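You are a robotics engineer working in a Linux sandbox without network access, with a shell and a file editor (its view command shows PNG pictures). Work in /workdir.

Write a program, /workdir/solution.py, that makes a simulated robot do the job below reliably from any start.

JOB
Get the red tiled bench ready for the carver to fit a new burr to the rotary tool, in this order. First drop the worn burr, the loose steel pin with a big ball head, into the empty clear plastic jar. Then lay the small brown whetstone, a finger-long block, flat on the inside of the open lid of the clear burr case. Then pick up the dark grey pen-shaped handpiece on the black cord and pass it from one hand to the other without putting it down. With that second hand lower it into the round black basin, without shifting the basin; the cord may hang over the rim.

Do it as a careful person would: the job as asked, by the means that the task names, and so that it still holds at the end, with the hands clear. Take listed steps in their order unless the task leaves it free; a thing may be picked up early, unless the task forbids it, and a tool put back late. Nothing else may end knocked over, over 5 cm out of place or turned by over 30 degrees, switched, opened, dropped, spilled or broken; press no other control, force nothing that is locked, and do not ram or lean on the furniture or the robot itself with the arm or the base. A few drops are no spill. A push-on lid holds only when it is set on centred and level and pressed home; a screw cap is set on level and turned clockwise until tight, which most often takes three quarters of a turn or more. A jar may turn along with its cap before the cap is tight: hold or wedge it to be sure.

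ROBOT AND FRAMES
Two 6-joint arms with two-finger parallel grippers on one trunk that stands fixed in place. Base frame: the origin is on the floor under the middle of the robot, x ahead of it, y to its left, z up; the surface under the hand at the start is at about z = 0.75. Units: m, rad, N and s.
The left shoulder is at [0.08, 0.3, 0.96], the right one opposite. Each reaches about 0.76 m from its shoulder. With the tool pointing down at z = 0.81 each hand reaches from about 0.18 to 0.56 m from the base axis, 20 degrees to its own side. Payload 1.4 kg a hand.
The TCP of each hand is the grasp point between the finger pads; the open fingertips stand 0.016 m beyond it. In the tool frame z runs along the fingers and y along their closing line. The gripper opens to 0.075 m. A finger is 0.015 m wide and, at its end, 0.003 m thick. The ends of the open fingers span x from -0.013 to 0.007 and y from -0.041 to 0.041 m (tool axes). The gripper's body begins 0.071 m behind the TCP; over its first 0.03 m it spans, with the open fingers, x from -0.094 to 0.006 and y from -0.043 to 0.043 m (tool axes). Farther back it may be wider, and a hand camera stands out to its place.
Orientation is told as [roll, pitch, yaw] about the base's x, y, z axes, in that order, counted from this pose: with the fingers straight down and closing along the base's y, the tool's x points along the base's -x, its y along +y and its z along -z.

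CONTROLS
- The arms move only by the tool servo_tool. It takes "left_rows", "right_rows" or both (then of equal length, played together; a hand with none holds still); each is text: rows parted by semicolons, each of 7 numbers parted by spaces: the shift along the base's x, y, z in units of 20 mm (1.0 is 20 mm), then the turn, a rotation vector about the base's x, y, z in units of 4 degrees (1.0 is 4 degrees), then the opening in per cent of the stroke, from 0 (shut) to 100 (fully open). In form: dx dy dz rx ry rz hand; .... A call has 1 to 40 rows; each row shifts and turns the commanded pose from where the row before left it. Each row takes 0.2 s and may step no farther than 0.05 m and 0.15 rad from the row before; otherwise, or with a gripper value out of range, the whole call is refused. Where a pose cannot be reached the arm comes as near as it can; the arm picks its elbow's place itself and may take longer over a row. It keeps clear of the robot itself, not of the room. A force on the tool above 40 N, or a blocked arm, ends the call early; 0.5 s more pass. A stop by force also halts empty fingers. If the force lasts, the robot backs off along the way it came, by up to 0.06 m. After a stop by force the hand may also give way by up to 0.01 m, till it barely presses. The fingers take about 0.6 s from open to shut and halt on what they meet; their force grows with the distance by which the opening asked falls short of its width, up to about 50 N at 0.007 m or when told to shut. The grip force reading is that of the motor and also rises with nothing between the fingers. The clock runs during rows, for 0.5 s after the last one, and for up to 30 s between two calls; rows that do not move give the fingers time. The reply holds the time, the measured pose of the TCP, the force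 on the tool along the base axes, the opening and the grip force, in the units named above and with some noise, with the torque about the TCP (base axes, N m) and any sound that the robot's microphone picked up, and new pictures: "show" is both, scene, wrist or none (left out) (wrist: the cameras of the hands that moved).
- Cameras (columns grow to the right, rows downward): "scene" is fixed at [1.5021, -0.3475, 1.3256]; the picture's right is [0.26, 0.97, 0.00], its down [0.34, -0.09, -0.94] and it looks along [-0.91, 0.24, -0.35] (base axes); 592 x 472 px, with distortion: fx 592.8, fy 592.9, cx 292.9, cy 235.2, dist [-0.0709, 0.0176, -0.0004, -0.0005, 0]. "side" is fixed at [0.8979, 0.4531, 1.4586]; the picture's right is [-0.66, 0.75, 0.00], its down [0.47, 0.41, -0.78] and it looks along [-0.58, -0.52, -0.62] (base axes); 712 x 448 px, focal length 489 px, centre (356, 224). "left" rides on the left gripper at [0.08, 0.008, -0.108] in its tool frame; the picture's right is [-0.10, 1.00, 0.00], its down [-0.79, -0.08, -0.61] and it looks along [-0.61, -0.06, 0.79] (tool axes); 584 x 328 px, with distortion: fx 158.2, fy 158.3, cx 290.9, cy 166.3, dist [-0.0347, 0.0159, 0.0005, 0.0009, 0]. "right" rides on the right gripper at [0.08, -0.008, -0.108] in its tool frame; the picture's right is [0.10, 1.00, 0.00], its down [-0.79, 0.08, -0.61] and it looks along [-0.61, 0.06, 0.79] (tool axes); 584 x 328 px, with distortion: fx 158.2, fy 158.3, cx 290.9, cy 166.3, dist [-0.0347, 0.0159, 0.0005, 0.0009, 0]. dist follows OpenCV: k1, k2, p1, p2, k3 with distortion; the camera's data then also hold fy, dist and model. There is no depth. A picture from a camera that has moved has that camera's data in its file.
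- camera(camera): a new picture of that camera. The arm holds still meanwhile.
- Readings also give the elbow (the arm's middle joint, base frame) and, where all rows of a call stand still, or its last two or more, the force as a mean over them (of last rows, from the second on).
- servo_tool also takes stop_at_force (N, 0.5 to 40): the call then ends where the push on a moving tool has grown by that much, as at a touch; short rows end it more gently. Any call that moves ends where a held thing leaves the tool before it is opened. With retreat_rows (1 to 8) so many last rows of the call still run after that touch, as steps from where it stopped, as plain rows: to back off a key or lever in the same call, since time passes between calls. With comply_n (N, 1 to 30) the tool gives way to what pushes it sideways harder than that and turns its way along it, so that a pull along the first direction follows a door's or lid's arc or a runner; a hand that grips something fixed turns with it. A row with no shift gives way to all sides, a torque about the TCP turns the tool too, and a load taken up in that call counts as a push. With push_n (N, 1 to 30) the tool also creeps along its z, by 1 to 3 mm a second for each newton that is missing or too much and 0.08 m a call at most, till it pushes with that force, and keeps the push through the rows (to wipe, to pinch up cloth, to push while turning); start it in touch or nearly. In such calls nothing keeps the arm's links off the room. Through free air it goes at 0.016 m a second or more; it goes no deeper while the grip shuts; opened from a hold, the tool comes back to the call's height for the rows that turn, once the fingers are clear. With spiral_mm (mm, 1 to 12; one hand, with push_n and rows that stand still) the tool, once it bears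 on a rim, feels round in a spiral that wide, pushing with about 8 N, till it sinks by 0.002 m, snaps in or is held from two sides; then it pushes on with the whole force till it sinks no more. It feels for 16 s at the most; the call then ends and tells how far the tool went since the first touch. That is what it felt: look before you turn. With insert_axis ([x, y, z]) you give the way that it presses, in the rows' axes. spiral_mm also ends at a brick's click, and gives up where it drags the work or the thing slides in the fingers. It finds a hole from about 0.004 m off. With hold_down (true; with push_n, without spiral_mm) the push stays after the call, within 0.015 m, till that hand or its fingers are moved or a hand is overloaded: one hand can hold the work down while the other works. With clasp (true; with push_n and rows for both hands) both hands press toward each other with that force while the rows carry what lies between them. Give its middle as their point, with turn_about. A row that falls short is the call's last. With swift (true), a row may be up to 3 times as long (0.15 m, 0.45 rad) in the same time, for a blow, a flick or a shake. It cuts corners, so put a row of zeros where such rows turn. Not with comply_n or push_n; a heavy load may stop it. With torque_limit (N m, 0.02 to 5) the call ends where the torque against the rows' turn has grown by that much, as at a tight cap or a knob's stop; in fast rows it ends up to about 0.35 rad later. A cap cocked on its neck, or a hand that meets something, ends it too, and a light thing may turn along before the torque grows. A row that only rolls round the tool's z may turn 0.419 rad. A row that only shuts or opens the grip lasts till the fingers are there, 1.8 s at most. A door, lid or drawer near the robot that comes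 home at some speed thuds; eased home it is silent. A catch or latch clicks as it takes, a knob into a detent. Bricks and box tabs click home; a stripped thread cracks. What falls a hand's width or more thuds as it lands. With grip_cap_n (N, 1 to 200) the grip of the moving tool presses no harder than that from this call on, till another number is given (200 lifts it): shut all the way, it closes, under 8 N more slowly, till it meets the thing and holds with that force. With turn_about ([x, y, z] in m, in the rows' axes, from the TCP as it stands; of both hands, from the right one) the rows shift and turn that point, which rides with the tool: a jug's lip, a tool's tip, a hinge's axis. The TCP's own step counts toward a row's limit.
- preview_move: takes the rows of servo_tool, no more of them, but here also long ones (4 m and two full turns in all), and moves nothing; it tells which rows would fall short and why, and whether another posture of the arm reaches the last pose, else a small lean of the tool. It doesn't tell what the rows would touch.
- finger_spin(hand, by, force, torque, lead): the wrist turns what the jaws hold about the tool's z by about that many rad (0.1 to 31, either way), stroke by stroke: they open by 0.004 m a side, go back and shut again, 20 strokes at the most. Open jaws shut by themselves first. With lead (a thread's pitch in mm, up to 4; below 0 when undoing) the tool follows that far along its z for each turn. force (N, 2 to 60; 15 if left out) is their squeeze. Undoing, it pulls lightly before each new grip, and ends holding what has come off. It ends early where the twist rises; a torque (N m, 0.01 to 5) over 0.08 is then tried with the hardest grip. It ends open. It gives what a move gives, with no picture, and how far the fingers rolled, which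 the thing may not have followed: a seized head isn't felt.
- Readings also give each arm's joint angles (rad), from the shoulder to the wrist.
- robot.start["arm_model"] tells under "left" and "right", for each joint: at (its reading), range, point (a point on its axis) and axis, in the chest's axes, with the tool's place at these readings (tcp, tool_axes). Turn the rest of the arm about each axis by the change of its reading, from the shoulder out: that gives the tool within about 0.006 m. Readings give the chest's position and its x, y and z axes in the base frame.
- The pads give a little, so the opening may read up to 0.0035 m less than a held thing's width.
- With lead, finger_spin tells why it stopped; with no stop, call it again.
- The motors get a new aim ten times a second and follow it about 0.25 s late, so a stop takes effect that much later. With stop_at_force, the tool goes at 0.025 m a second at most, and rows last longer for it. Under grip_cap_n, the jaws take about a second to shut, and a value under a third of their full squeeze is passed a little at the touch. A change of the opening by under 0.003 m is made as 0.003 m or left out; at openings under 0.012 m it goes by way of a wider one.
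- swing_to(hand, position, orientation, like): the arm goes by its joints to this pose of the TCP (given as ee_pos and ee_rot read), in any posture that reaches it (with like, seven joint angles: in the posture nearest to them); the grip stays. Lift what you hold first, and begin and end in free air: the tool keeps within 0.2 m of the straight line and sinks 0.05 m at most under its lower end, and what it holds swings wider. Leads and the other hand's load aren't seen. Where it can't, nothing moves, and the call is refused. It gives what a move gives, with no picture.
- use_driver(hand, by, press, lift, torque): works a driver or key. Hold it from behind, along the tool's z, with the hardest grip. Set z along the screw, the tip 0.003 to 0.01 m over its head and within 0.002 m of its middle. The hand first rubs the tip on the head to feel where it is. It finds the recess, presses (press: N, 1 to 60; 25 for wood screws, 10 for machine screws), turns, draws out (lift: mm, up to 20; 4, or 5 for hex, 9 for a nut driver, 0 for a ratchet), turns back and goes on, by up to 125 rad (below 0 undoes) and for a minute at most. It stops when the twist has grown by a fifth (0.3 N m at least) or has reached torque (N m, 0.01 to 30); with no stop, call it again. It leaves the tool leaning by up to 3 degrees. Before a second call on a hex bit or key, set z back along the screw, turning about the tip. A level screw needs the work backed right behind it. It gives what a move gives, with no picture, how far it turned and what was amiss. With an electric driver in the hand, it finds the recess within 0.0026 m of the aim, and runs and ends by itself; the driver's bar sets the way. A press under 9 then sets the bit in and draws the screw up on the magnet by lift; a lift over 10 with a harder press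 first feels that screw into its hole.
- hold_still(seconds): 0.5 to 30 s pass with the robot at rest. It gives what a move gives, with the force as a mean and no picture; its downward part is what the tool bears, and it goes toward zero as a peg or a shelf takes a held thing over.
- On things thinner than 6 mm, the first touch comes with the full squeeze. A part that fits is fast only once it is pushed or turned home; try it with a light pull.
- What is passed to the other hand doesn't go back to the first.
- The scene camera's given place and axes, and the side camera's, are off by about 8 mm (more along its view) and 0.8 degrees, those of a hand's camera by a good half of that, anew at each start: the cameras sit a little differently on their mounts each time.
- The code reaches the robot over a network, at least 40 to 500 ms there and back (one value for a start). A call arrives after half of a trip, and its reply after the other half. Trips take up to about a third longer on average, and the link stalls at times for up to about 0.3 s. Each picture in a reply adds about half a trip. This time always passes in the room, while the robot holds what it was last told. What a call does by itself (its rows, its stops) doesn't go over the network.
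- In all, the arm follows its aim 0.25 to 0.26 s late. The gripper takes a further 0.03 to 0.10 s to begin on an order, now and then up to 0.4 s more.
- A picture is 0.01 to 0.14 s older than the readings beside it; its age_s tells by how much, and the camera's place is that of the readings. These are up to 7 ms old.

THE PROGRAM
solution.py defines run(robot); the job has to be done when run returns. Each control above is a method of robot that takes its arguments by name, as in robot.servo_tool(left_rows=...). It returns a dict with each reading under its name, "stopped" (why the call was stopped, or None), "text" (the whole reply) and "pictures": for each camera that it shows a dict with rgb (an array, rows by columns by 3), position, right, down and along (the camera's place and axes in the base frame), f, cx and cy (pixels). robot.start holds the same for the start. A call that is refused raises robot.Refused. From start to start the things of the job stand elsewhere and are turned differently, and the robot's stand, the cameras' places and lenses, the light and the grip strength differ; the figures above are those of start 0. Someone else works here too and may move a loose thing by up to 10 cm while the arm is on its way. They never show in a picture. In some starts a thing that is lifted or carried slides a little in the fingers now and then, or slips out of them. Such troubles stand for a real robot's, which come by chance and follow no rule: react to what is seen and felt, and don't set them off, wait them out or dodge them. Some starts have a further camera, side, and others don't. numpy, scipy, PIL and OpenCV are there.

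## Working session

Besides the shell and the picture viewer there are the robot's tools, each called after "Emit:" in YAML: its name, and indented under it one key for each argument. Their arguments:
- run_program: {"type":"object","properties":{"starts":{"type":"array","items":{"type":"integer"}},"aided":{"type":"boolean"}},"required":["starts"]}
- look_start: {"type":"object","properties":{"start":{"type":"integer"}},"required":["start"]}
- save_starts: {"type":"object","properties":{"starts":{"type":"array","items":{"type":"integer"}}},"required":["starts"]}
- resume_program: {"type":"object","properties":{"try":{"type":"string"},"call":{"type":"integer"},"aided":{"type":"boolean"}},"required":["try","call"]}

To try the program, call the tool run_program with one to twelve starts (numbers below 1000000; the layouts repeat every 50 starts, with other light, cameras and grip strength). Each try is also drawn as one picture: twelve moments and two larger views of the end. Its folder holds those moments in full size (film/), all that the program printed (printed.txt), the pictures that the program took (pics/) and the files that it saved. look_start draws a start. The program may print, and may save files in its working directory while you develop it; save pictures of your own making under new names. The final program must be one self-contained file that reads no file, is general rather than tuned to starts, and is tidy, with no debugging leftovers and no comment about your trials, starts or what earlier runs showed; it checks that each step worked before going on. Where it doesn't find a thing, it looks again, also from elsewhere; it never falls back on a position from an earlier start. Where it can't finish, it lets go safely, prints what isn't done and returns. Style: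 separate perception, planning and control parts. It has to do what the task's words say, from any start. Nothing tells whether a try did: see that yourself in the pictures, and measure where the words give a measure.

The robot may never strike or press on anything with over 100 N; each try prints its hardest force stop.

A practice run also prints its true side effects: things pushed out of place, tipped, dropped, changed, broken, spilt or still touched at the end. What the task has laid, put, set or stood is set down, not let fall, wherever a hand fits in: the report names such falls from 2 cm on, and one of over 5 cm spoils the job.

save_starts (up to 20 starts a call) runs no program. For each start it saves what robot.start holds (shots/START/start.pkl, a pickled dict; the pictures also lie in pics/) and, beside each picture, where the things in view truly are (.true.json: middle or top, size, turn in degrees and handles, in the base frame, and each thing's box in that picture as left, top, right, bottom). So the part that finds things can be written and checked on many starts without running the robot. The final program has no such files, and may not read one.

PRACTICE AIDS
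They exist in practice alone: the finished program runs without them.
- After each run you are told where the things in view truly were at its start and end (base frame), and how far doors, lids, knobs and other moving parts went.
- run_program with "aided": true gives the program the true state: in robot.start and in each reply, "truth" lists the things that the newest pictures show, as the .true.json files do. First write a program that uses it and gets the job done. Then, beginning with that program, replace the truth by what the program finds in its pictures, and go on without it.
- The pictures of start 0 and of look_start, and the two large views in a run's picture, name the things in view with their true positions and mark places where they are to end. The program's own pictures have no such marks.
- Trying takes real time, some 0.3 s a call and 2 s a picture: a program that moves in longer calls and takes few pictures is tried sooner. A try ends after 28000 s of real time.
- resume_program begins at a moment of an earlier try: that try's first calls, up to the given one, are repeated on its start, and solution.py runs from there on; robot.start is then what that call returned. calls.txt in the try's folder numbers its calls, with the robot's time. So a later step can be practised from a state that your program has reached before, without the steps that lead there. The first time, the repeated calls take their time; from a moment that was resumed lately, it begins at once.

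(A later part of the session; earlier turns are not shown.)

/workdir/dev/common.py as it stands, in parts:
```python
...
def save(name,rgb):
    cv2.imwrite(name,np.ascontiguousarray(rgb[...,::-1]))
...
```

Emit:
run_program:
  starts: [311264,420100,531651,642303,753954,864406,975857,186509,297160,308712,419363,520915]

```text
start 311264: the program ran to its end; ended at 234 s after 158 calls; force stops 0; side effects: none; picture: runs/029_start311264/film.png
truly, at the start (base frame, m): round burr middle [0.356, -0.17, 0.753], turned -90.0 degrees; plastic jar top [0.45, -0.35, 0.753], turned -90.0 degrees; small whetstone middle [0.266, 0.208, 0.757], turned 164.0 degrees; burr case lid top [0.463, 0.23, 0.754], turned -90.0 degrees; rotary handpiece middle [0.49, -0.21, 0.763], turned -90.0 degrees; black rubber basin top [0.47, 0.02, 0.754], turned -90.0 degrees; plastic jar middle [0.45, -0.35, 0.797], turned -90.0 degrees; burr case lid middle [0.463, 0.23, 0.753], turned to 180.0 degrees (shut 0.0, open 180.0); collet ring middle [0.491, -0.21, 0.763], turned to 0.0 degrees (shut 0.0, open 60.0); glue bottle middle [0.4, 0.45, 0.799], turned -90.0 degrees; ball burr middle [0.541, 0.274, 0.771], turned -90.0 degrees; drum burr middle [0.543, 0.279, 0.772], turned -90.0 degrees; flame burr middle [0.54, 0.256, 0.77], turned -90.0 degrees; cone burr middle [0.543, 0.262, 0.772], turned -90.0 degrees; drum burr middle [0.54, 0.25, 0.77], turned -90.0 degrees; burr rack middle [0.53, 0.23, 0.762], turned to 38.7 degrees (shut 0.0, open 75.0)
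truly, at the end (base frame, m): round burr middle [0.444, -0.351, 0.757], turned -89.0 degrees; plastic jar top [0.449, -0.35, 0.753], turned -90.0 degrees; small whetstone middle [0.46, 0.234, 0.761], turned 95.0 degrees; burr case lid top [0.463, 0.23, 0.754], turned -90.0 degrees; rotary handpiece middle [0.472, 0.021, 0.784], turned 9.0 degrees; black rubber basin top [0.47, 0.02, 0.754], turned -90.0 degrees; glue bottle middle [0.4, 0.45, 0.799], turned -90.0 degrees; plastic jar middle [0.449, -0.35, 0.797], turned -90.0 degrees; marking scriber middle [0.33, 0.533, 0.759], turned -90.0 degrees; burr case lid middle [0.463, 0.23, 0.753], turned to 180.0 degrees (shut 0.0, open 180.0); drum burr middle [0.543, 0.279, 0.772], turned -90.0 degrees; ball burr middle [0.541, 0.273, 0.771], turned -90.0 degrees; needle burr middle [0.541, 0.268, 0.771], turned -90.0 degrees; cone burr middle [0.543, 0.262, 0.772], turned -90.0 degrees; flame burr middle [0.54, 0.256, 0.77], turned -90.0 degrees; drum burr middle [0.54, 0.25, 0.77], turned -90.0 degrees
truly, parts that move: burr case lid turns from 0 (shut) to 180 (open) degrees: 180 at the start, 180 to 180 on the way, 180 at the end; collet ring turns from 0 (shut) to 60 (open) degrees: 0 at the start, 0 to 0.3 on the way, 0 at the end; burr rack turns from 0 (shut) to 75 (open) degrees: 38.7 at the start, 38.6 to 38.7 on the way, 38.6 at the end; power switch turns from -14 (shut) to 14 (open) degrees: -14 at the start, -14 to -14 on the way, -14 at the end; burr case lid turns from 0 (shut) to 180 (open) degrees: 180 at the start, 180 to 180 on the way, 180 at the end; direction switch slides from 0 (shut) to 16 (open) mm: 0 at the start, 0 to 0 on the way, 0 at the end
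Done.

start 420100: the program ran to its end; ended at 282 s after 186 calls; force stops 0; side effects: none; picture: runs/029_start420100/film.png
truly, at the start (base frame, m): round burr middle [0.406, -0.17, 0.753], turned -90.0 degrees; plastic jar top [0.5, -0.35, 0.753], turned -90.0 degrees; small whetstone middle [0.322, 0.265, 0.757], turned 94.0 degrees; burr case lid top [0.513, 0.23, 0.754], turned -90.0 degrees; rotary handpiece middle [0.54, -0.21, 0.763], turned -90.0 degrees; black rubber basin top [0.52, 0.02, 0.754], turned -90.0 degrees; plastic jar middle [0.5, -0.35, 0.797], turned -90.0 degrees; glue bottle middle [0.45, 0.45, 0.799], turned -90.0 degrees; burr case lid middle [0.513, 0.23, 0.753], turned to 180.0 degrees (shut 0.0, open 180.0); collet ring middle [0.541, -0.21, 0.763], turned to 0.0 degrees (shut 0.0, open 60.0); drum burr middle [0.593, 0.279, 0.772], turned -90.0 degrees; cone burr middle [0.593, 0.262, 0.772], turned -90.0 degrees; burr rack middle [0.58, 0.23, 0.762], turned to 38.7 degrees (shut 0.0, open 75.0); drum burr middle [0.593, 0.221, 0.772], turned -90.0 degrees; burr case middle [0.59, 0.23, 0.756], turned -90.0 degrees; marking scriber middle [0.38, 0.533, 0.759], turned -90.0 degrees
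truly, at the end (base frame, m): round burr middle [0.496, -0.35, 0.757], turned -91.0 degrees; plastic jar top [0.5, -0.35, 0.753], turned -90.0 degrees; small whetstone middle [0.511, 0.231, 0.761], turned 92.0 degrees; burr case lid top [0.512, 0.23, 0.754], turned -90.0 degrees; rotary handpiece middle [0.523, 0.024, 0.784], turned 24.0 degrees; black rubber basin top [0.52, 0.02, 0.754], turned -90.0 degrees; glue bottle middle [0.45, 0.45, 0.799], turned -90.0 degrees; marking scriber middle [0.38, 0.533, 0.759], turned -90.0 degrees; plastic jar middle [0.5, -0.35, 0.797], turned -90.0 degrees; burr case lid middle [0.512, 0.23, 0.753], turned to 180.0 degrees (shut 0.0, open 180.0); drum burr middle [0.592, 0.279, 0.772], turned -90.0 degrees; needle burr middle [0.59, 0.268, 0.771], turned -90.0 degrees; ball burr middle [0.59, 0.274, 0.771], turned -90.0 degrees; cone burr middle [0.592, 0.262, 0.772], turned -90.0 degrees; flame burr middle [0.589, 0.256, 0.77], turned -90.0 degrees; drum burr middle [0.589, 0.25, 0.77], turned -90.0 degrees
truly, parts that move: burr case lid turns from 0 (shut) to 180 (open) degrees: 180 at the start, 180 to 180 on the way, 180 at the end; collet ring turns from 0 (shut) to 60 (open) degrees: 0 at the start, 0 to 0 on the way, -0 at the end; burr rack turns from 0 (shut) to 75 (open) degrees: 38.7 at the start, 38.6 to 38.7 on the way, 38.6 at the end; power switch turns from -14 (shut) to 14 (open) degrees: -14 at the start, -14 to -14 on the way, -14 at the end; direction switch slides from 0 (shut) to 16 (open) mm: 0 at the start, 0 to 0 on the way, 0 at the end; burr case lid turns from 0 (shut) to 180 (open) degrees: 180 at the start, 180 to 180 on the way, 180 at the end
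Setback in finding the things: not found: handpiece.
Done.

start 531651: the program ran to its end; ended at 300 s after 160 calls; force stops 0; side effects: none; picture: runs/029_start531651/film.png
truly, at the start (base frame, m): round burr middle [0.406, -0.12, 0.753], turned -90.0 degrees; plastic jar top [0.5, -0.3, 0.753], turned -90.0 degrees; small whetstone middle [0.344, 0.361, 0.757], turned -59.0 degrees; burr case lid top [0.513, 0.28, 0.754], turned -90.0 degrees; rotary handpiece middle [0.54, -0.16, 0.763], turned -90.0 degrees; black rubber basin top [0.52, 0.07, 0.754], turned -90.0 degrees; plastic jar middle [0.5, -0.3, 0.797], turned -90.0 degrees; collet ring middle [0.541, -0.16, 0.763], turned to 0.0 degrees (shut 0.0, open 60.0); handpiece rest middle [0.66, -0.4, 0.765], turned -90.0 degrees; handpiece cord middle [0.696, -0.237, 0.757]; black rubber basin middle [0.52, 0.07, 0.786], turned -90.0 degrees; burr case lid middle [0.513, 0.28, 0.753], turned to 180.0 degrees (shut 0.0, open 180.0); pale stick offcut middle [0.786, -0.158, 0.756], turned -68.0 degrees; large whetstone middle [0.68, -0.63, 0.764], turned -10.0 degrees
truly, at the end (base frame, m): round burr middle [0.495, -0.297, 0.757], turned -87.0 degrees; plastic jar top [0.5, -0.3, 0.753], turned -90.0 degrees; small whetstone middle [0.51, 0.28, 0.761], turned -88.0 degrees; burr case lid top [0.513, 0.28, 0.754], turned -90.0 degrees; rotary handpiece middle [0.526, 0.068, 0.785], turned 20.0 degrees; black rubber basin top [0.52, 0.07, 0.754], turned -90.0 degrees; glue bottle middle [0.45, 0.5, 0.799], turned -90.0 degrees; marking scriber middle [0.38, 0.583, 0.759], turned -90.0 degrees; plastic jar middle [0.5, -0.3, 0.797], turned -90.0 degrees; burr case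 lid middle [0.513, 0.28, 0.753], turned to 180.0 degrees (shut 0.0, open 180.0); needle burr middle [0.591, 0.318, 0.771], turned -90.0 degrees; drum burr middle [0.593, 0.329, 0.772], turned -90.0 degrees; ball burr middle [0.591, 0.323, 0.771], turned -90.0 degrees; flame burr middle [0.59, 0.306, 0.77], turned -90.0 degrees; cone burr middle [0.593, 0.312, 0.772], turned -90.0 degrees; drum burr middle [0.59, 0.3, 0.77], turned -90.0 degrees
truly, parts that move: collet ring turns from 0 (shut) to 60 (open) degrees: 0 at the start, 0 to 0 on the way, -0 at the end; burr case lid turns from 0 (shut) to 180 (open) degrees: 180 at the start, 180 to 180 on the way, 180 at the end; speed dial turns from 0 (shut) to 270 (open) degrees: 0 at the start, 0 to 0 on the way, 0 at the end; burr rack turns from 0 (shut) to 75 (open) degrees: 38.7 at the start, 38.6 to 38.7 on the way, 38.6 at the end; power switch turns from -14 (shut) to 14 (open) degrees: -14 at the start, -14 to -14 on the way, -14 at the end; direction switch slides from 0 (shut) to 16 (open) mm: 0 at the start, 0 to 0 on the way, 0 at the end; burr case lid turns from 0 (shut) to 180 (open) degrees: 180 at the start, 180 to 180 on the way, 180 at the end
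Done.

start 642303: the program ran to its end; ended at 267 s after 162 calls; force stops 0; side effects: none; picture: runs/029_start642303/film.png
truly, at the start (base frame, m): round burr middle [0.456, -0.12, 0.753], turned -90.0 degrees; plastic jar top [0.55, -0.3, 0.753], turned -90.0 degrees; small whetstone middle [0.409, 0.322, 0.757], turned -6.0 degrees; burr case lid top [0.563, 0.28, 0.754], turned -90.0 degrees; rotary handpiece middle [0.59, -0.16, 0.763], turned -90.0 degrees; black rubber basin top [0.57, 0.07, 0.754], turned -90.0 degrees; plastic jar middle [0.55, -0.3, 0.797], turned -90.0 degrees; collet ring middle [0.591, -0.16, 0.763], turned to 0.0 degrees (shut 0.0, open 60.0); handpiece rest middle [0.71, -0.4, 0.765], turned -90.0 degrees; handpiece cord middle [0.746, -0.237, 0.757]; black rubber basin middle [0.57, 0.07, 0.786], turned -90.0 degrees
truly, at the end (base frame, m): round burr middle [0.545, -0.303, 0.757], turned -89.0 degrees; plastic jar top [0.55, -0.3, 0.753], turned -90.0 degrees; small whetstone middle [0.561, 0.283, 0.761], turned -90.0 degrees; burr case lid top [0.563, 0.28, 0.754], turned -90.0 degrees; rotary handpiece middle [0.576, 0.068, 0.785], turned 15.0 degrees; black rubber basin top [0.57, 0.07, 0.754], turned -90.0 degrees; glue bottle middle [0.5, 0.5, 0.799], turned -90.0 degrees; marking scriber middle [0.43, 0.583, 0.759], turned -90.0 degrees; plastic jar middle [0.55, -0.3, 0.797], turned -90.0 degrees; burr case lid middle [0.563, 0.28, 0.753], turned to 180.0 degrees (shut 0.0, open 180.0); needle burr middle [0.641, 0.318, 0.771], turned -90.0 degrees; ball burr middle [0.641, 0.323, 0.771], turned -90.0 degrees; drum burr middle [0.643, 0.329, 0.772], turned -90.0 degrees; flame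 burr middle [0.64, 0.306, 0.77], turned -90.0 degrees; cone burr middle [0.643, 0.312, 0.772], turned -90.0 degrees; burr rack middle [0.63, 0.28, 0.762], turned to 38.6 degrees (shut 0.0, open 75.0)
truly, parts that move: collet ring turns from 0 (shut) to 60 (open) degrees: 0 at the start, 0 to 0 on the way, -0 at the end; power switch turns from -14 (shut) to 14 (open) degrees: -14 at the start, -14 to -14 on the way, -14 at the end; direction switch slides from 0 (shut) to 16 (open) mm: 0 at the start, 0 to 0 on the way, 0 at the end; burr case lid turns from 0 (shut) to 180 (open) degrees: 180 at the start, 180 to 180 on the way, 180 at the end; burr rack turns from 0 (shut) to 75 (open) degrees: 38.7 at the start, 38.6 to 38.7 on the way, 38.6 at the end; burr case lid turns from 0 (shut) to 180 (open) degrees: 180 at the start, 180 to 180 on the way, 180 at the end
Done.

start 753954: the program ran to its end; ended at 277 s after 161 calls; force stops 0; side effects: none; picture: runs/029_start753954/film.png
truly, at the start (base frame, m): round burr middle [0.406, -0.12, 0.753], turned -90.0 degrees; plastic jar top [0.5, -0.3, 0.753], turned -90.0 degrees; small whetstone middle [0.311, 0.322, 0.757], turned -140.0 degrees; burr case lid top [0.513, 0.28, 0.754], turned -90.0 degrees; rotary handpiece middle [0.54, -0.16, 0.763], turned -90.0 degrees; black rubber basin top [0.52, 0.07, 0.754], turned -90.0 degrees; plastic jar middle [0.5, -0.3, 0.797], turned -90.0 degrees; burr case lid middle [0.513, 0.28, 0.753], turned to 180.0 degrees (shut 0.0, open 180.0); burr rack middle [0.58, 0.28, 0.762], turned to 38.7 degrees (shut 0.0, open 75.0); needle burr middle [0.593, 0.289, 0.772], turned -90.0 degrees; ball burr middle [0.591, 0.324, 0.771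], turned -90.0 degrees; drum burr middle [0.593, 0.329, 0.772], turned -90.0 degrees; drum burr middle [0.593, 0.271, 0.772], turned -90.0 degrees; glue bottle middle [0.45, 0.5, 0.799], turned -90.0 degrees; flame burr middle [0.593, 0.248, 0.772], turned -90.0 degrees; drum burr middle [0.589, 0.242, 0.769], turned -90.0 degrees
truly, at the end (base frame, m): round burr middle [0.496, -0.301, 0.757], turned -91.0 degrees; plastic jar top [0.5, -0.3, 0.753], turned -90.0 degrees; small whetstone middle [0.509, 0.283, 0.761], turned 90.0 degrees; burr case lid top [0.512, 0.28, 0.754], turned -90.0 degrees; rotary handpiece middle [0.525, 0.071, 0.785], turned 23.0 degrees; black rubber basin top [0.52, 0.07, 0.754], turned -90.0 degrees; glue bottle middle [0.45, 0.5, 0.799], turned -90.0 degrees; marking scriber middle [0.38, 0.583, 0.759], turned -90.0 degrees; plastic jar middle [0.5, -0.3, 0.797], turned -90.0 degrees; burr case lid middle [0.511, 0.28, 0.753], turned to 180.0 degrees (shut 0.0, open 180.0); needle burr middle [0.59, 0.318, 0.771], turned -90.0 degrees; drum burr middle [0.592, 0.33, 0.772], turned -90.0 degrees; ball burr middle [0.59, 0.324, 0.771], turned -90.0 degrees; flame burr middle [0.589, 0.306, 0.77], turned -90.0 degrees; cone burr middle [0.592, 0.312, 0.772], turned -90.0 degrees; drum burr middle [0.588, 0.301, 0.77], turned -90.0 degrees
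truly, parts that move: burr case lid turns from 0 (shut) to 180 (open) degrees: 180 at the start, 180 to 180 on the way, 180 at the end; burr rack turns from 0 (shut) to 75 (open) degrees: 38.7 at the start, 38.5 to 38.7 on the way, 38.5 at the end; collet ring turns from 0 (shut) to 60 (open) degrees: 0 at the start, 0 to 0 on the way, -0 at the end; power switch turns from -14 (shut) to 14 (open) degrees: -14 at the start, -14 to -14 on the way, -14 at the end; direction switch slides from 0 (shut) to 16 (open) mm: 0 at the start, 0 to 0 on the way, 0 at the end; burr case lid turns from 0 (shut) to 180 (open) degrees: 180 at the start, 180 to 180 on the way, 180 at the end; burr case lid turns from 0 (shut) to 180 (open) degrees: 180 at the start, 180 to 180 on the way, 180 at the end
Done.

start 864406: the program ran to its end; ended at 236 s after 161 calls; force stops 0; side effects: none; picture: runs/029_start864406/film.png
truly, at the start (base frame, m): round burr middle [0.356, -0.17, 0.753], turned -90.0 degrees; plastic jar top [0.45, -0.35, 0.753], turned -90.0 degrees; small whetstone middle [0.334, 0.334, 0.757], turned 14.0 degrees; burr case lid top [0.463, 0.23, 0.754], turned -90.0 degrees; rotary handpiece middle [0.49, -0.21, 0.763], turned -90.0 degrees; black rubber basin top [0.47, 0.02, 0.754], turned -90.0 degrees; plastic jar middle [0.45, -0.35, 0.797], turned -90.0 degrees; burr case lid middle [0.463, 0.23, 0.753], turned to 180.0 degrees (shut 0.0, open 180.0); collet ring middle [0.491, -0.21, 0.763], turned to 0.0 degrees (shut 0.0, open 60.0); glue bottle middle [0.4, 0.45, 0.799], turned -90.0 degrees; needle burr middle [0.541, 0.268, 0.771], turned -90.0 degrees; ball burr middle [0.541, 0.274, 0.771], turned -90.0 degrees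; drum burr middle [0.543, 0.279, 0.772], turned -90.0 degrees; cone burr middle [0.543, 0.262, 0.772], turned -90.0 degrees; needle burr middle [0.543, 0.239, 0.772], turned -90.0 degrees; burr rack middle [0.53, 0.23, 0.762], turned to 38.7 degrees (shut 0.0, open 75.0)
truly, at the end (base frame, m): round burr middle [0.446, -0.346, 0.757], turned -78.0 degrees; plastic jar top [0.449, -0.35, 0.753], turned -90.0 degrees; small whetstone middle [0.458, 0.236, 0.761], turned -87.0 degrees; burr case lid top [0.463, 0.23, 0.754], turned -90.0 degrees; rotary handpiece middle [0.477, 0.018, 0.785], turned 5.0 degrees; black rubber basin top [0.47, 0.02, 0.754], turned -90.0 degrees; glue bottle middle [0.4, 0.45, 0.799], turned -90.0 degrees; plastic jar middle [0.449, -0.35, 0.797], turned -90.0 degrees; marking scriber middle [0.33, 0.533, 0.759], turned -90.0 degrees; burr case lid middle [0.463, 0.23, 0.753], turned to 180.0 degrees (shut 0.0, open 180.0); drum burr middle [0.543, 0.279, 0.772], turned -90.0 degrees; ball burr middle [0.541, 0.273, 0.77], turned -90.0 degrees; needle burr middle [0.541, 0.268, 0.77], turned -90.0 degrees; cone burr middle [0.543, 0.262, 0.772], turned -90.0 degrees; flame burr middle [0.54, 0.256, 0.77], turned -90.0 degrees; drum burr middle [0.54, 0.25, 0.769], turned -90.0 degrees
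truly, parts that move: burr case lid turns from 0 (shut) to 180 (open) degrees: 180 at the start, 180 to 180 on the way, 180 at the end; collet ring turns from 0 (shut) to 60 (open) degrees: 0 at the start, 0 to 0.1 on the way, 0 at the end; burr rack turns from 0 (shut) to 75 (open) degrees: 38.7 at the start, 37.1 to 38.7 on the way, 37.1 at the end; power switch turns from -14 (shut) to 14 (open) degrees: -14 at the start, -14 to -14 on the way, -14 at the end; direction switch slides from 0 (shut) to 16 (open) mm: 0 at the start, 0 to 0 on the way, 0 at the end; burr case lid turns from 0 (shut) to 180 (open) degrees: 180 at the start, 180 to 180 on the way, 180 at the end
Done.

start 975857: the program ran to its end; ended at 319 s after 197 calls; force stops 0; side effects: none; picture: runs/029_start975857/film.png
truly, at the start (base frame, m): round burr middle [0.456, -0.12, 0.753], turned -90.0 degrees; plastic jar top [0.55, -0.3, 0.753], turned -90.0 degrees; small whetstone middle [0.485, 0.372, 0.757], turned 88.0 degrees; burr case lid top [0.563, 0.28, 0.754], turned -90.0 degrees; rotary handpiece middle [0.59, -0.16, 0.763], turned -90.0 degrees; black rubber basin top [0.57, 0.07, 0.754], turned -90.0 degrees; plastic jar middle [0.55, -0.3, 0.797], turned -90.0 degrees; burr case lid middle [0.563, 0.28, 0.753], turned to 180.0 degrees (shut 0.0, open 180.0); glue bottle middle [0.5, 0.5, 0.799], turned -90.0 degrees; burr rack middle [0.63, 0.28, 0.762], turned to 38.7 degrees (shut 0.0, open 75.0); collet ring middle [0.591, -0.16, 0.763], turned to 0.0 degrees (shut 0.0, open 60.0); drum burr middle [0.643, 0.271, 0.772], turned -90.0 degrees; flame burr middle [0.643, 0.248, 0.772], turned -90.0 degrees; burr case middle [0.64, 0.28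, 0.756], turned -90.0 degrees; needle burr middle [0.643, 0.231, 0.772], turned -90.0 degrees; black rubber basin middle [0.57, 0.07, 0.786], turned -90.0 degrees
truly, at the end (base frame, m): round burr middle [0.55, -0.309, 0.757], turned -118.0 degrees; plastic jar top [0.549, -0.3, 0.753], turned -90.0 degrees; small whetstone middle [0.562, 0.273, 0.761], turned -93.0 degrees; burr case lid top [0.563, 0.28, 0.754], turned -90.0 degrees; rotary handpiece middle [0.579, 0.075, 0.786], turned 26.0 degrees; black rubber basin top [0.57, 0.07, 0.754], turned -90.0 degrees; glue bottle middle [0.5, 0.5, 0.799], turned -90.0 degrees; marking scriber middle [0.43, 0.583, 0.759], turned -90.0 degrees; plastic jar middle [0.549, -0.3, 0.797], turned -90.0 degrees; burr case lid middle [0.563, 0.28, 0.753], turned to 180.0 degrees (shut 0.0, open 180.0); needle burr middle [0.641, 0.318, 0.771], turned -90.0 degrees; ball burr middle [0.641, 0.324, 0.771], turned -90.0 degrees; drum burr middle [0.643, 0.329, 0.772], turned -90.0 degrees; flame burr middle [0.64, 0.306, 0.77], turned -90.0 degrees; cone burr middle [0.643, 0.312, 0.772], turned -90.0 degrees; burr rack middle [0.63, 0.28, 0.762], turned to 38.6 degrees (shut 0.0, open 75.0)
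truly, parts that move: burr case lid turns from 0 (shut) to 180 (open) degrees: 180 at the start, 180 to 180 on the way, 180 at the end; burr rack turns from 0 (shut) to 75 (open) degrees: 38.7 at the start, 38.6 to 38.7 on the way, 38.6 at the end; collet ring turns from 0 (shut) to 60 (open) degrees: 0 at the start, 0 to 0.3 on the way, 0 at the end; power switch turns from -14 (shut) to 14 (open) degrees: -14 at the start, -14 to -14 on the way, -14 at the end; direction switch slides from 0 (shut) to 16 (open) mm: 0 at the start, 0 to 0 on the way, 0 at the end; burr case lid turns from 0 (shut) to 180 (open) degrees: 180 at the start, 180 to 180 on the way, 180 at the end
Setback in laying the whetstone on the lid: the left arm stopped: stopped in row 4 (left hand): the held thing left the tool; the commanded pose is now the measured one.
Done.

start 186509: the program ran to its end; ended at 305 s after 167 calls; force stops 0; side effects: none; picture: runs/029_start186509/film.png
truly, at the start (base frame, m): round burr middle [0.456, -0.12, 0.753], turned -90.0 degrees; plastic jar top [0.55, -0.3, 0.753], turned -90.0 degrees; small whetstone middle [0.477, 0.367, 0.757], turned -77.0 degrees; burr case lid top [0.563, 0.28, 0.754], turned -90.0 degrees; rotary handpiece middle [0.59, -0.16, 0.763], turned -90.0 degrees; black rubber basin top [0.57, 0.07, 0.754], turned -90.0 degrees; plastic jar middle [0.55, -0.3, 0.797], turned -90.0 degrees; burr case lid middle [0.563, 0.28, 0.753], turned to 180.0 degrees (shut 0.0, open 180.0); glue bottle middle [0.5, 0.5, 0.799], turned -90.0 degrees; burr rack middle [0.63, 0.28, 0.762], turned to 38.7 degrees (shut 0.0, open 75.0); collet ring middle [0.591, -0.16, 0.763], turned to 0.0 degrees (shut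 0.0, open 60.0); drum burr middle [0.643, 0.329, 0.772], turned -90.0 degrees; drum burr middle [0.643, 0.271, 0.772], turned -90.0 degrees; burr case middle [0.64, 0.28, 0.756], turned -90.0 degrees; black rubber basin middle [0.57, 0.07, 0.786], turned -90.0 degrees; marking scriber middle [0.43, 0.583, 0.759], turned -90.0 degrees
truly, at the end (base frame, m): round burr middle [0.545, -0.302, 0.757], turned -91.0 degrees; plastic jar top [0.55, -0.3, 0.753], turned -90.0 degrees; small whetstone middle [0.558, 0.279, 0.761], turned 93.0 degrees; burr case lid top [0.563, 0.28, 0.754], turned -90.0 degrees; rotary handpiece middle [0.576, 0.071, 0.785], turned 24.0 degrees; black rubber basin top [0.57, 0.07, 0.754], turned -90.0 degrees; glue bottle middle [0.5, 0.5, 0.799], turned -90.0 degrees; marking scriber middle [0.43, 0.583, 0.759], turned -90.0 degrees; plastic jar middle [0.55, -0.3, 0.797], turned -90.0 degrees; burr case lid middle [0.563, 0.28, 0.753], turned to 180.0 degrees (shut 0.0, open 180.0); needle burr middle [0.641, 0.318, 0.771], turned -90.0 degrees; drum burr middle [0.643, 0.329, 0.772], turned -90.0 degrees; ball burr middle [0.641, 0.323, 0.771], turned -90.0 degrees; flame burr middle [0.64, 0.306, 0.77], turned -90.0 degrees; cone burr middle [0.643, 0.312, 0.772], turned -90.0 degrees; burr rack middle [0.63, 0.28, 0.762], turned to 38.5 degrees (shut 0.0, open 75.0)
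truly, parts that move: burr case lid turns from 0 (shut) to 180 (open) degrees: 180 at the start, 180 to 180 on the way, 180 at the end; burr rack turns from 0 (shut) to 75 (open) degrees: 38.7 at the start, 38.5 to 38.7 on the way, 38.5 at the end; collet ring turns from 0 (shut) to 60 (open) degrees: 0 at the start, 0 to 0.1 on the way, -0 at the end; power switch turns from -14 (shut) to 14 (open) degrees: -14 at the start, -14 to -14 on the way, -14 at the end; direction switch slides from 0 (shut) to 16 (open) mm: 0 at the start, 0 to 0 on the way, 0 at the end; burr case lid turns from 0 (shut) to 180 (open) degrees: 180 at the start, 180 to 180 on the way, 180 at the end
Done.

start 297160: the program ran to its end; ended at 271 s after 156 calls; force stops 0; side effects: none; picture: runs/029_start297160/film.png
truly, at the start (base frame, m): round burr middle [0.356, -0.07, 0.753], turned -90.0 degrees; plastic jar top [0.45, -0.25, 0.753], turned -90.0 degrees; small whetstone middle [0.294, 0.294, 0.757], turned 130.0 degrees; burr case lid top [0.463, 0.33, 0.754], turned -90.0 degrees; rotary handpiece middle [0.49, -0.11, 0.763], turned -90.0 degrees; black rubber basin top [0.47, 0.12, 0.754], turned -90.0 degrees; plastic jar middle [0.45, -0.25, 0.797], turned -90.0 degrees; collet ring middle [0.491, -0.11, 0.763], turned to 0.0 degrees (shut 0.0, open 60.0); handpiece rest middle [0.61, -0.35, 0.765], turned -90.0 degrees; handpiece cord middle [0.646, -0.187, 0.757]; black rubber basin middle [0.47, 0.12, 0.786], turned -90.0 degrees; burr case lid middle [0.463, 0.33, 0.753], turned to 180.0 degrees (shut 0.0, open 180.0); large whetstone middle [0.63, -0.58, 0.764], turned -10.0 degrees; needle burr middle [0.543, 0.281, 0.772], turned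 -90.0 degrees; power switch middle [0.787, -0.316, 0.842], turned to -14.0 degrees (shut -14.0, open 14.0); ball burr middle [0.542, 0.287, 0.771], turned -90.0 degrees
truly, at the end (base frame, m): round burr middle [0.447, -0.238, 0.757], turned 95.0 degrees; plastic jar top [0.449, -0.25, 0.753], turned -90.0 degrees; small whetstone middle [0.463, 0.327, 0.761], turned 91.0 degrees; burr case lid top [0.463, 0.33, 0.754], turned -90.0 degrees; rotary handpiece middle [0.477, 0.122, 0.786], turned 3.0 degrees; black rubber basin top [0.47, 0.12, 0.754], turned -90.0 degrees; glue bottle middle [0.4, 0.55, 0.799], turned -90.0 degrees; burr case lid middle [0.462, 0.33, 0.753], turned to 180.0 degrees (shut 0.0, open 180.0); plastic jar middle [0.449, -0.25, 0.797], turned -90.0 degrees; marking scriber middle [0.33, 0.633, 0.759], turned -90.0 degrees; needle burr middle [0.541, 0.368, 0.771], turned -90.0 degrees; ball burr middle [0.541, 0.373, 0.771], turned -90.0 degrees; drum burr middle [0.543, 0.379, 0.772], turned -90.0 degrees; flame burr middle [0.54, 0.356, 0.77], turned -90.0 degrees; cone burr middle [0.543, 0.362, 0.772], turned -90.0 degrees; drum burr middle [0.539, 0.35, 0.77], turned -90.0 degrees
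truly, parts that move: collet ring turns from 0 (shut) to 60 (open) degrees: 0 at the start, 0 to 0 on the way, 0 at the end; burr case lid turns from 0 (shut) to 180 (open) degrees: 180 at the start, 180 to 180 on the way, 180 at the end; power switch turns from -14 (shut) to 14 (open) degrees: -14 at the start, -14 to -14 on the way, -14 at the end; speed dial turns from 0 (shut) to 270 (open) degrees: 0 at the start, 0 to 0 on the way, 0 at the end; burr rack turns from 0 (shut) to 75 (open) degrees: 38.7 at the start, 38.6 to 38.7 on the way, 38.6 at the end; burr case lid turns from 0 (shut) to 180 (open) degrees: 180 at the start, 180 to 180 on the way, 180 at the end; direction switch slides from 0 (shut) to 16 (open) mm: 0 at the start, 0 to 0 on the way, 0 at the end
Done.

start 308712: the program ran to its end; ended at 281 s after 159 calls; force stops 0; side effects: none; picture: runs/029_start308712/film.png
truly, at the start (base frame, m): round burr middle [0.406, -0.12, 0.753], turned -90.0 degrees; plastic jar top [0.5, -0.3, 0.753], turned -90.0 degrees; small whetstone middle [0.392, 0.243, 0.757], turned -172.0 degrees; burr case lid top [0.513, 0.28, 0.754], turned -90.0 degrees; rotary handpiece middle [0.54, -0.16, 0.763], turned -90.0 degrees; black rubber basin top [0.52, 0.07, 0.754], turned -90.0 degrees; plastic jar middle [0.5, -0.3, 0.797], turned -90.0 degrees; burr case lid middle [0.513, 0.28, 0.753], turned to 180.0 degrees (shut 0.0, open 180.0); burr rack middle [0.58, 0.28, 0.762], turned to 38.7 degrees (shut 0.0, open 75.0); needle burr middle [0.593, 0.289, 0.772], turned -90.0 degrees; drum burr middle [0.59, 0.3, 0.77], turned -90.0 degrees; cone burr middle [0.59, 0.283, 0.77], turned -90.0 degrees; cone burr middle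 [0.593, 0.312, 0.772], turned -90.0 degrees; ball burr middle [0.591, 0.324, 0.771], turned -90.0 degrees; ball burr middle [0.589, 0.265, 0.769], turned -90.0 degrees; drum burr middle [0.593, 0.271, 0.772], turned -90.0 degrees
truly, at the end (base frame, m): round burr middle [0.494, -0.303, 0.757], turned -108.0 degrees; plastic jar top [0.5, -0.3, 0.753], turned -90.0 degrees; small whetstone middle [0.512, 0.282, 0.761], turned 93.0 degrees; burr case lid top [0.512, 0.28, 0.754], turned -90.0 degrees; rotary handpiece middle [0.527, 0.073, 0.785], turned 9.0 degrees; black rubber basin top [0.52, 0.07, 0.754], turned -90.0 degrees; glue bottle middle [0.45, 0.5, 0.799], turned -90.0 degrees; marking scriber middle [0.38, 0.583, 0.759], turned -90.0 degrees; plastic jar middle [0.5, -0.3, 0.797], turned -90.0 degrees; burr case lid middle [0.511, 0.28, 0.753], turned to 180.0 degrees (shut 0.0, open 180.0); needle burr middle [0.59, 0.318, 0.771], turned -90.0 degrees; drum burr middle [0.592, 0.329, 0.772], turned -90.0 degrees; ball burr middle [0.59, 0.323, 0.771], turned -90.0 degrees; flame burr middle [0.589, 0.306, 0.77], turned -90.0 degrees; cone burr middle [0.592, 0.312, 0.772], turned -90.0 degrees; drum burr middle [0.588, 0.3, 0.77], turned -90.0 degrees
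truly, parts that move: burr case lid turns from 0 (shut) to 180 (open) degrees: 180 at the start, 180 to 180 on the way, 180 at the end; burr rack turns from 0 (shut) to 75 (open) degrees: 38.7 at the start, 38.6 to 38.7 on the way, 38.6 at the end; collet ring turns from 0 (shut) to 60 (open) degrees: 0 at the start, 0 to 0 on the way, 0 at the end; power switch turns from -14 (shut) to 14 (open) degrees: -14 at the start, -14 to -14 on the way, -14 at the end; direction switch slides from 0 (shut) to 16 (open) mm: 0 at the start, 0 to 0 on the way, 0 at the end; burr case lid turns from 0 (shut) to 180 (open) degrees: 180 at the start, 180 to 180 on the way, 180 at the end; burr case lid turns from 0 (shut) to 180 (open) degrees: 180 at the start, 180 to 180 on the way, 180 at the end
Done.

start 419363: the program ran to its end; ended at 262 s after 164 calls; force stops 0; side effects: none; picture: runs/029_start419363/film.png
truly, at the start (base frame, m): round burr middle [0.356, -0.12, 0.753], turned -90.0 degrees; plastic jar top [0.45, -0.3, 0.753], turned -90.0 degrees; small whetstone middle [0.294, 0.199, 0.757], turned -172.0 degrees; burr case lid top [0.463, 0.28, 0.754], turned -90.0 degrees; rotary handpiece middle [0.49, -0.16, 0.763], turned -90.0 degrees; black rubber basin top [0.47, 0.07, 0.754], turned -90.0 degrees; plastic jar middle [0.45, -0.3, 0.797], turned -90.0 degrees; burr case lid middle [0.463, 0.28, 0.753], turned to 180.0 degrees (shut 0.0, open 180.0); burr rack middle [0.53, 0.28, 0.762], turned to 38.7 degrees (shut 0.0, open 75.0); flame burr middle [0.54, 0.306, 0.77], turned -90.0 degrees; drum burr middle [0.54, 0.3, 0.77], turned -90.0 degrees; needle burr middle [0.543, 0.289, 0.772], turned -90.0 degrees; cone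 burr middle [0.543, 0.312, 0.772], turned -90.0 degrees; ball burr middle [0.541, 0.324, 0.771], turned -90.0 degrees; drum burr middle [0.543, 0.329, 0.772], turned -90.0 degrees; drum burr middle [0.543, 0.271, 0.772], turned -90.0 degrees
truly, at the end (base frame, m): plastic jar top [0.449, -0.3, 0.753], turned -90.0 degrees; small whetstone middle [0.462, 0.28, 0.761], turned 89.0 degrees; burr case lid top [0.465, 0.28, 0.754], turned -90.0 degrees; rotary handpiece middle [0.478, 0.074, 0.785], turned 6.0 degrees; black rubber basin top [0.47, 0.07, 0.754], turned -90.0 degrees; glue bottle middle [0.4, 0.5, 0.799], turned -90.0 degrees; plastic jar middle [0.449, -0.3, 0.797], turned -90.0 degrees; marking scriber middle [0.33, 0.583, 0.759], turned -90.0 degrees; burr case lid middle [0.465, 0.28, 0.753], turned to 180.0 degrees (shut 0.0, open 180.0); drum burr middle [0.546, 0.329, 0.772], turned -90.0 degrees; ball burr middle [0.544, 0.324, 0.771], turned -90.0 degrees; cone burr middle [0.546, 0.312, 0.772], turned -90.0 degrees; flame burr middle [0.543, 0.306, 0.77], turned -90.0 degrees; drum burr middle [0.542, 0.3, 0.77], turned -90.0 degrees; ball burr middle [0.542, 0.295, 0.769], turned -90.0 degrees; burr rack middle [0.532, 0.28, 0.762], turned to 38.6 degrees (shut 0.0, open 75.0)
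truly, parts that move: burr case lid turns from 0 (shut) to 180 (open) degrees: 180 at the start, 180 to 180 on the way, 180 at the end; burr rack turns from 0 (shut) to 75 (open) degrees: 38.7 at the start, 38.6 to 38.7 on the way, 38.6 at the end; collet ring turns from 0 (shut) to 60 (open) degrees: 0 at the start, 0 to 0.1 on the way, 0 at the end; burr case lid turns from 0 (shut) to 180 (open) degrees: 180 at the start, 180 to 180 on the way, 180 at the end; burr case lid turns from 0 (shut) to 180 (open) degrees: 180 at the start, 180 to 180 on the way, 180 at the end; power switch turns from -14 (shut) to 14 (open) degrees: -14 at the start, -14 to -14 on the way, -14 at the end; direction switch slides from 0 (shut) to 16 (open) mm: 0 at the start, 0 to 0 on the way, 0 at the end
Done.

start 520915: the program ran to its end; ended at 267 s after 162 calls; force stops 0; side effects: none; picture: runs/029_start520915/film.png
truly, at the start (base frame, m): round burr middle [0.406, -0.12, 0.753], turned -90.0 degrees; plastic jar top [0.5, -0.3, 0.753], turned -90.0 degrees; small whetstone middle [0.408, 0.358, 0.757], turned 106.0 degrees; burr case lid top [0.513, 0.28, 0.754], turned -90.0 degrees; rotary handpiece middle [0.54, -0.16, 0.763], turned -90.0 degrees; black rubber basin top [0.52, 0.07, 0.754], turned -90.0 degrees; plastic jar middle [0.5, -0.3, 0.797], turned -90.0 degrees; collet ring middle [0.541, -0.16, 0.763], turned to 0.0 degrees (shut 0.0, open 60.0); handpiece rest middle [0.66, -0.4, 0.765], turned -90.0 degrees; handpiece cord middle [0.696, -0.237, 0.757]; black rubber basin middle [0.52, 0.07, 0.786], turned -90.0 degrees; burr case lid middle [0.513, 0.28, 0.753], turned to 180.0 degrees (shut 0.0, open 180.0); pale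 stick offcut middle [0.786, -0.158, 0.756], turned -68.0 degrees; power switch middle [0.837, -0.366, 0.842], turned to -14.0 degrees (shut -14.0, open 14.0); large whetstone middle [0.68, -0.63, 0.764], turned -10.0 degrees
truly, at the end (base frame, m): round burr middle [0.494, -0.296, 0.757], turned -78.0 degrees; plastic jar top [0.5, -0.3, 0.753], turned -90.0 degrees; small whetstone middle [0.508, 0.277, 0.761], turned 91.0 degrees; burr case lid top [0.511, 0.28, 0.754], turned -90.0 degrees; rotary handpiece middle [0.525, 0.074, 0.785], turned 10.0 degrees; black rubber basin top [0.52, 0.07, 0.754], turned -90.0 degrees; glue bottle middle [0.45, 0.5, 0.799], turned -90.0 degrees; marking scriber middle [0.38, 0.583, 0.759], turned -90.0 degrees; plastic jar middle [0.5, -0.3, 0.797], turned -90.0 degrees; burr case lid middle [0.511, 0.28, 0.753], turned to 180.0 degrees (shut 0.0, open 180.0); needle burr middle [0.589, 0.318, 0.771], turned -90.0 degrees; drum burr middle [0.591, 0.329, 0.772], turned -90.0 degrees; ball burr middle [0.589, 0.324, 0.771], turned -90.0 degrees; flame burr middle [0.589, 0.306, 0.77], turned -90.0 degrees; cone burr middle [0.592, 0.312, 0.772], turned -90.0 degrees; drum burr middle [0.588, 0.3, 0.77], turned -90.0 degrees
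truly, parts that move: collet ring turns from 0 (shut) to 60 (open) degrees: 0 at the start, 0 to 0.1 on the way, -0 at the end; burr case lid turns from 0 (shut) to 180 (open) degrees: 180 at the start, 180 to 180 on the way, 180 at the end; power switch turns from -14 (shut) to 14 (open) degrees: -14 at the start, -14 to -14 on the way, -14 at the end; speed dial turns from 0 (shut) to 270 (open) degrees: 0 at the start, 0 to 0 on the way, 0 at the end; burr rack turns from 0 (shut) to 75 (open) degrees: 38.7 at the start, 38.6 to 38.7 on the way, 38.6 at the end; direction switch slides from 0 (shut) to 16 (open) mm: 0 at the start, 0 to 0 on the way, 0 at the end; burr case lid turns from 0 (shut) to 180 (open) degrees: 180 at the start, 180 to 180 on the way, 180 at the end; burr case lid turns from 0 (shut) to 180 (open) degrees: 180 at the start, 180 to 180 on the way, 180 at the end
Done.
```

```bash
cd /workdir && ls runs/029_start420100/pics/*right.png | sed 's/.*\///' | tr '\n' ' '; echo; ls runs/029_start419363/pics/*right.png | sed 's/.*\///' | tr '\n' ' '; echo; cat runs/029_start420100/pics/003_right.json | head -c 900; python3 - <<'E'
from PIL import Image, ImageDraw
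import glob
fs=sorted(glob.glob('/workdir/runs/029_start420100/pics/*right.png'))[1:5]
g=sorted(glob.glob('/workdir/runs/029_start419363/pics/*right.png'))[-6:-4]
o=Image.new('RGB',(1168,984))
for i,f in enumerate(fs+g):
    m=Image.open(f).convert('RGB'); ImageDraw.Draw(m).text((4,4),f[-33:],fill='yellow'); o.paste(m,(584*(i%2),328*(i//2)))
o.save('/workdir/dev/chk2.png')
E
```

```text
000_right.png 003_right.png 006_right.png 008_right.png 010_right.png 035_right.png 038_right.png 040_right.png 042_right.png 059_right.png 061_right.png 078_right.png 081_right.png 084_right.png 086_right.png 090_right.png 094_right.png 150_right.png 153_right.png 167_right.png 170_right.png 
000_right.png 003_right.png 006_right.png 008_right.png 011_right.png 028_right.png 030_right.png 047_right.png 051_right.png 054_right.png 056_right.png 061_right.png 064_right.png 123_right.png 125_right.png 140_right.png 143_right.png 
{"position": [0.2767, -0.2895, 1.0638], "right": [-0.1012, 0.9948, 0.013], "down": [0.8695, 0.0821, 0.487], "along": [0.4834, 0.0606, -0.8732], "f": 158.2, "cx": 290.9, "cy": 166.3, "fy": 158.3, "dist": [-0.0347, 0.0159, 0.0005, 0.0009, 0], "model": "radial", "age_s": 0.025}
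```

View /workdir/dev/chk2.png

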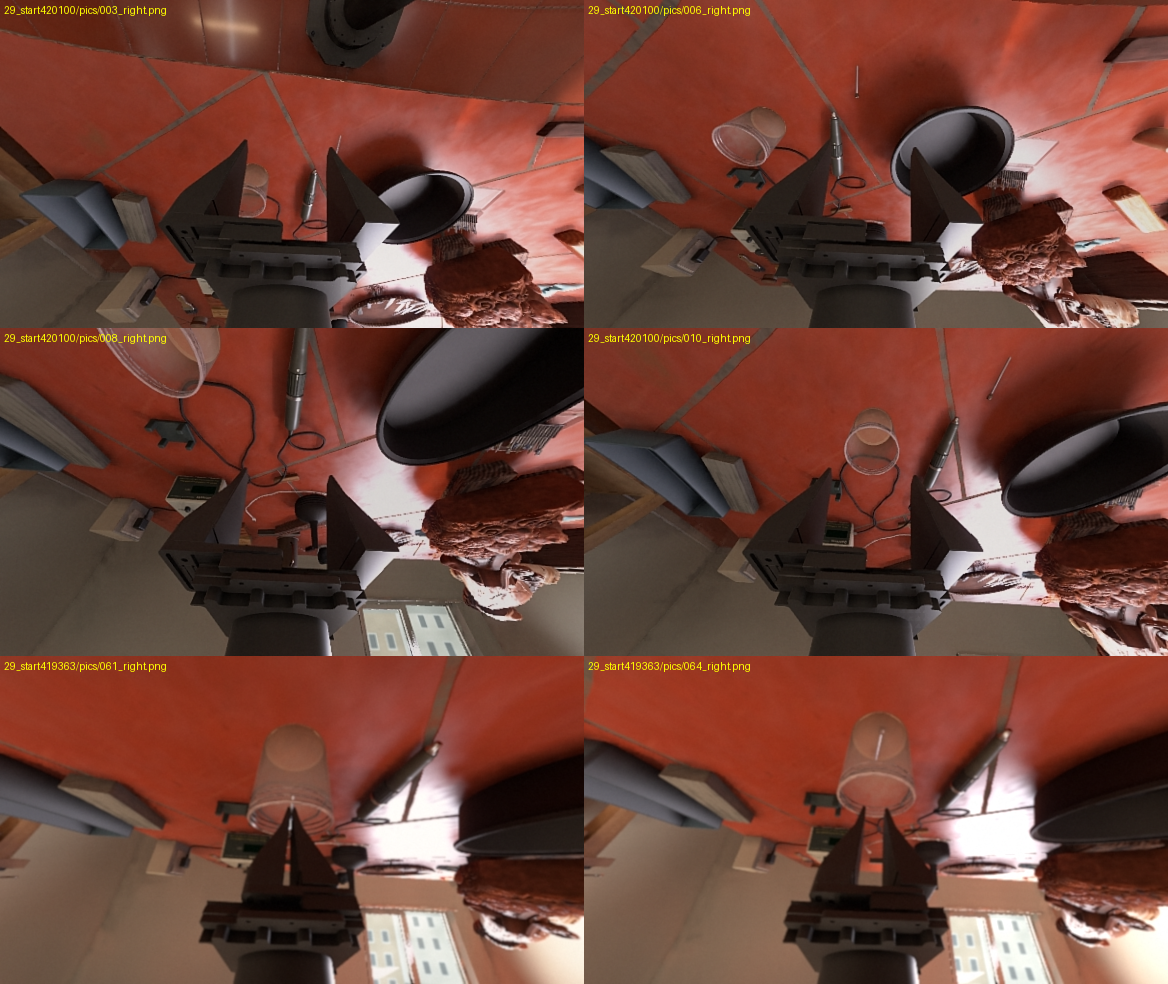

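```bash
cd /workdir && cmp solution.py dev/final_v2.py && echo same && wc -l solution.py && python3 -m py_compile solution.py && echo compiles && grep -nE "open\(|np\.load|pickle|imwrite|truth|\.save\(" solution.py; grep -nE "print\(" solution.py
```

```text
same
1468 solution.py
compiles
1230:        print(f"The {name} can't be made out at the {holder}, but it isn't on the bench either.")
1422:                print("The handpiece has slipped into the basin.")
1448:        print(f"Setback in {what}: {setback}.")
1466:            print("Not done: " + "; ".join(what for what, _ in steps[index:]) + ".")
1468:    print("Done.")
```

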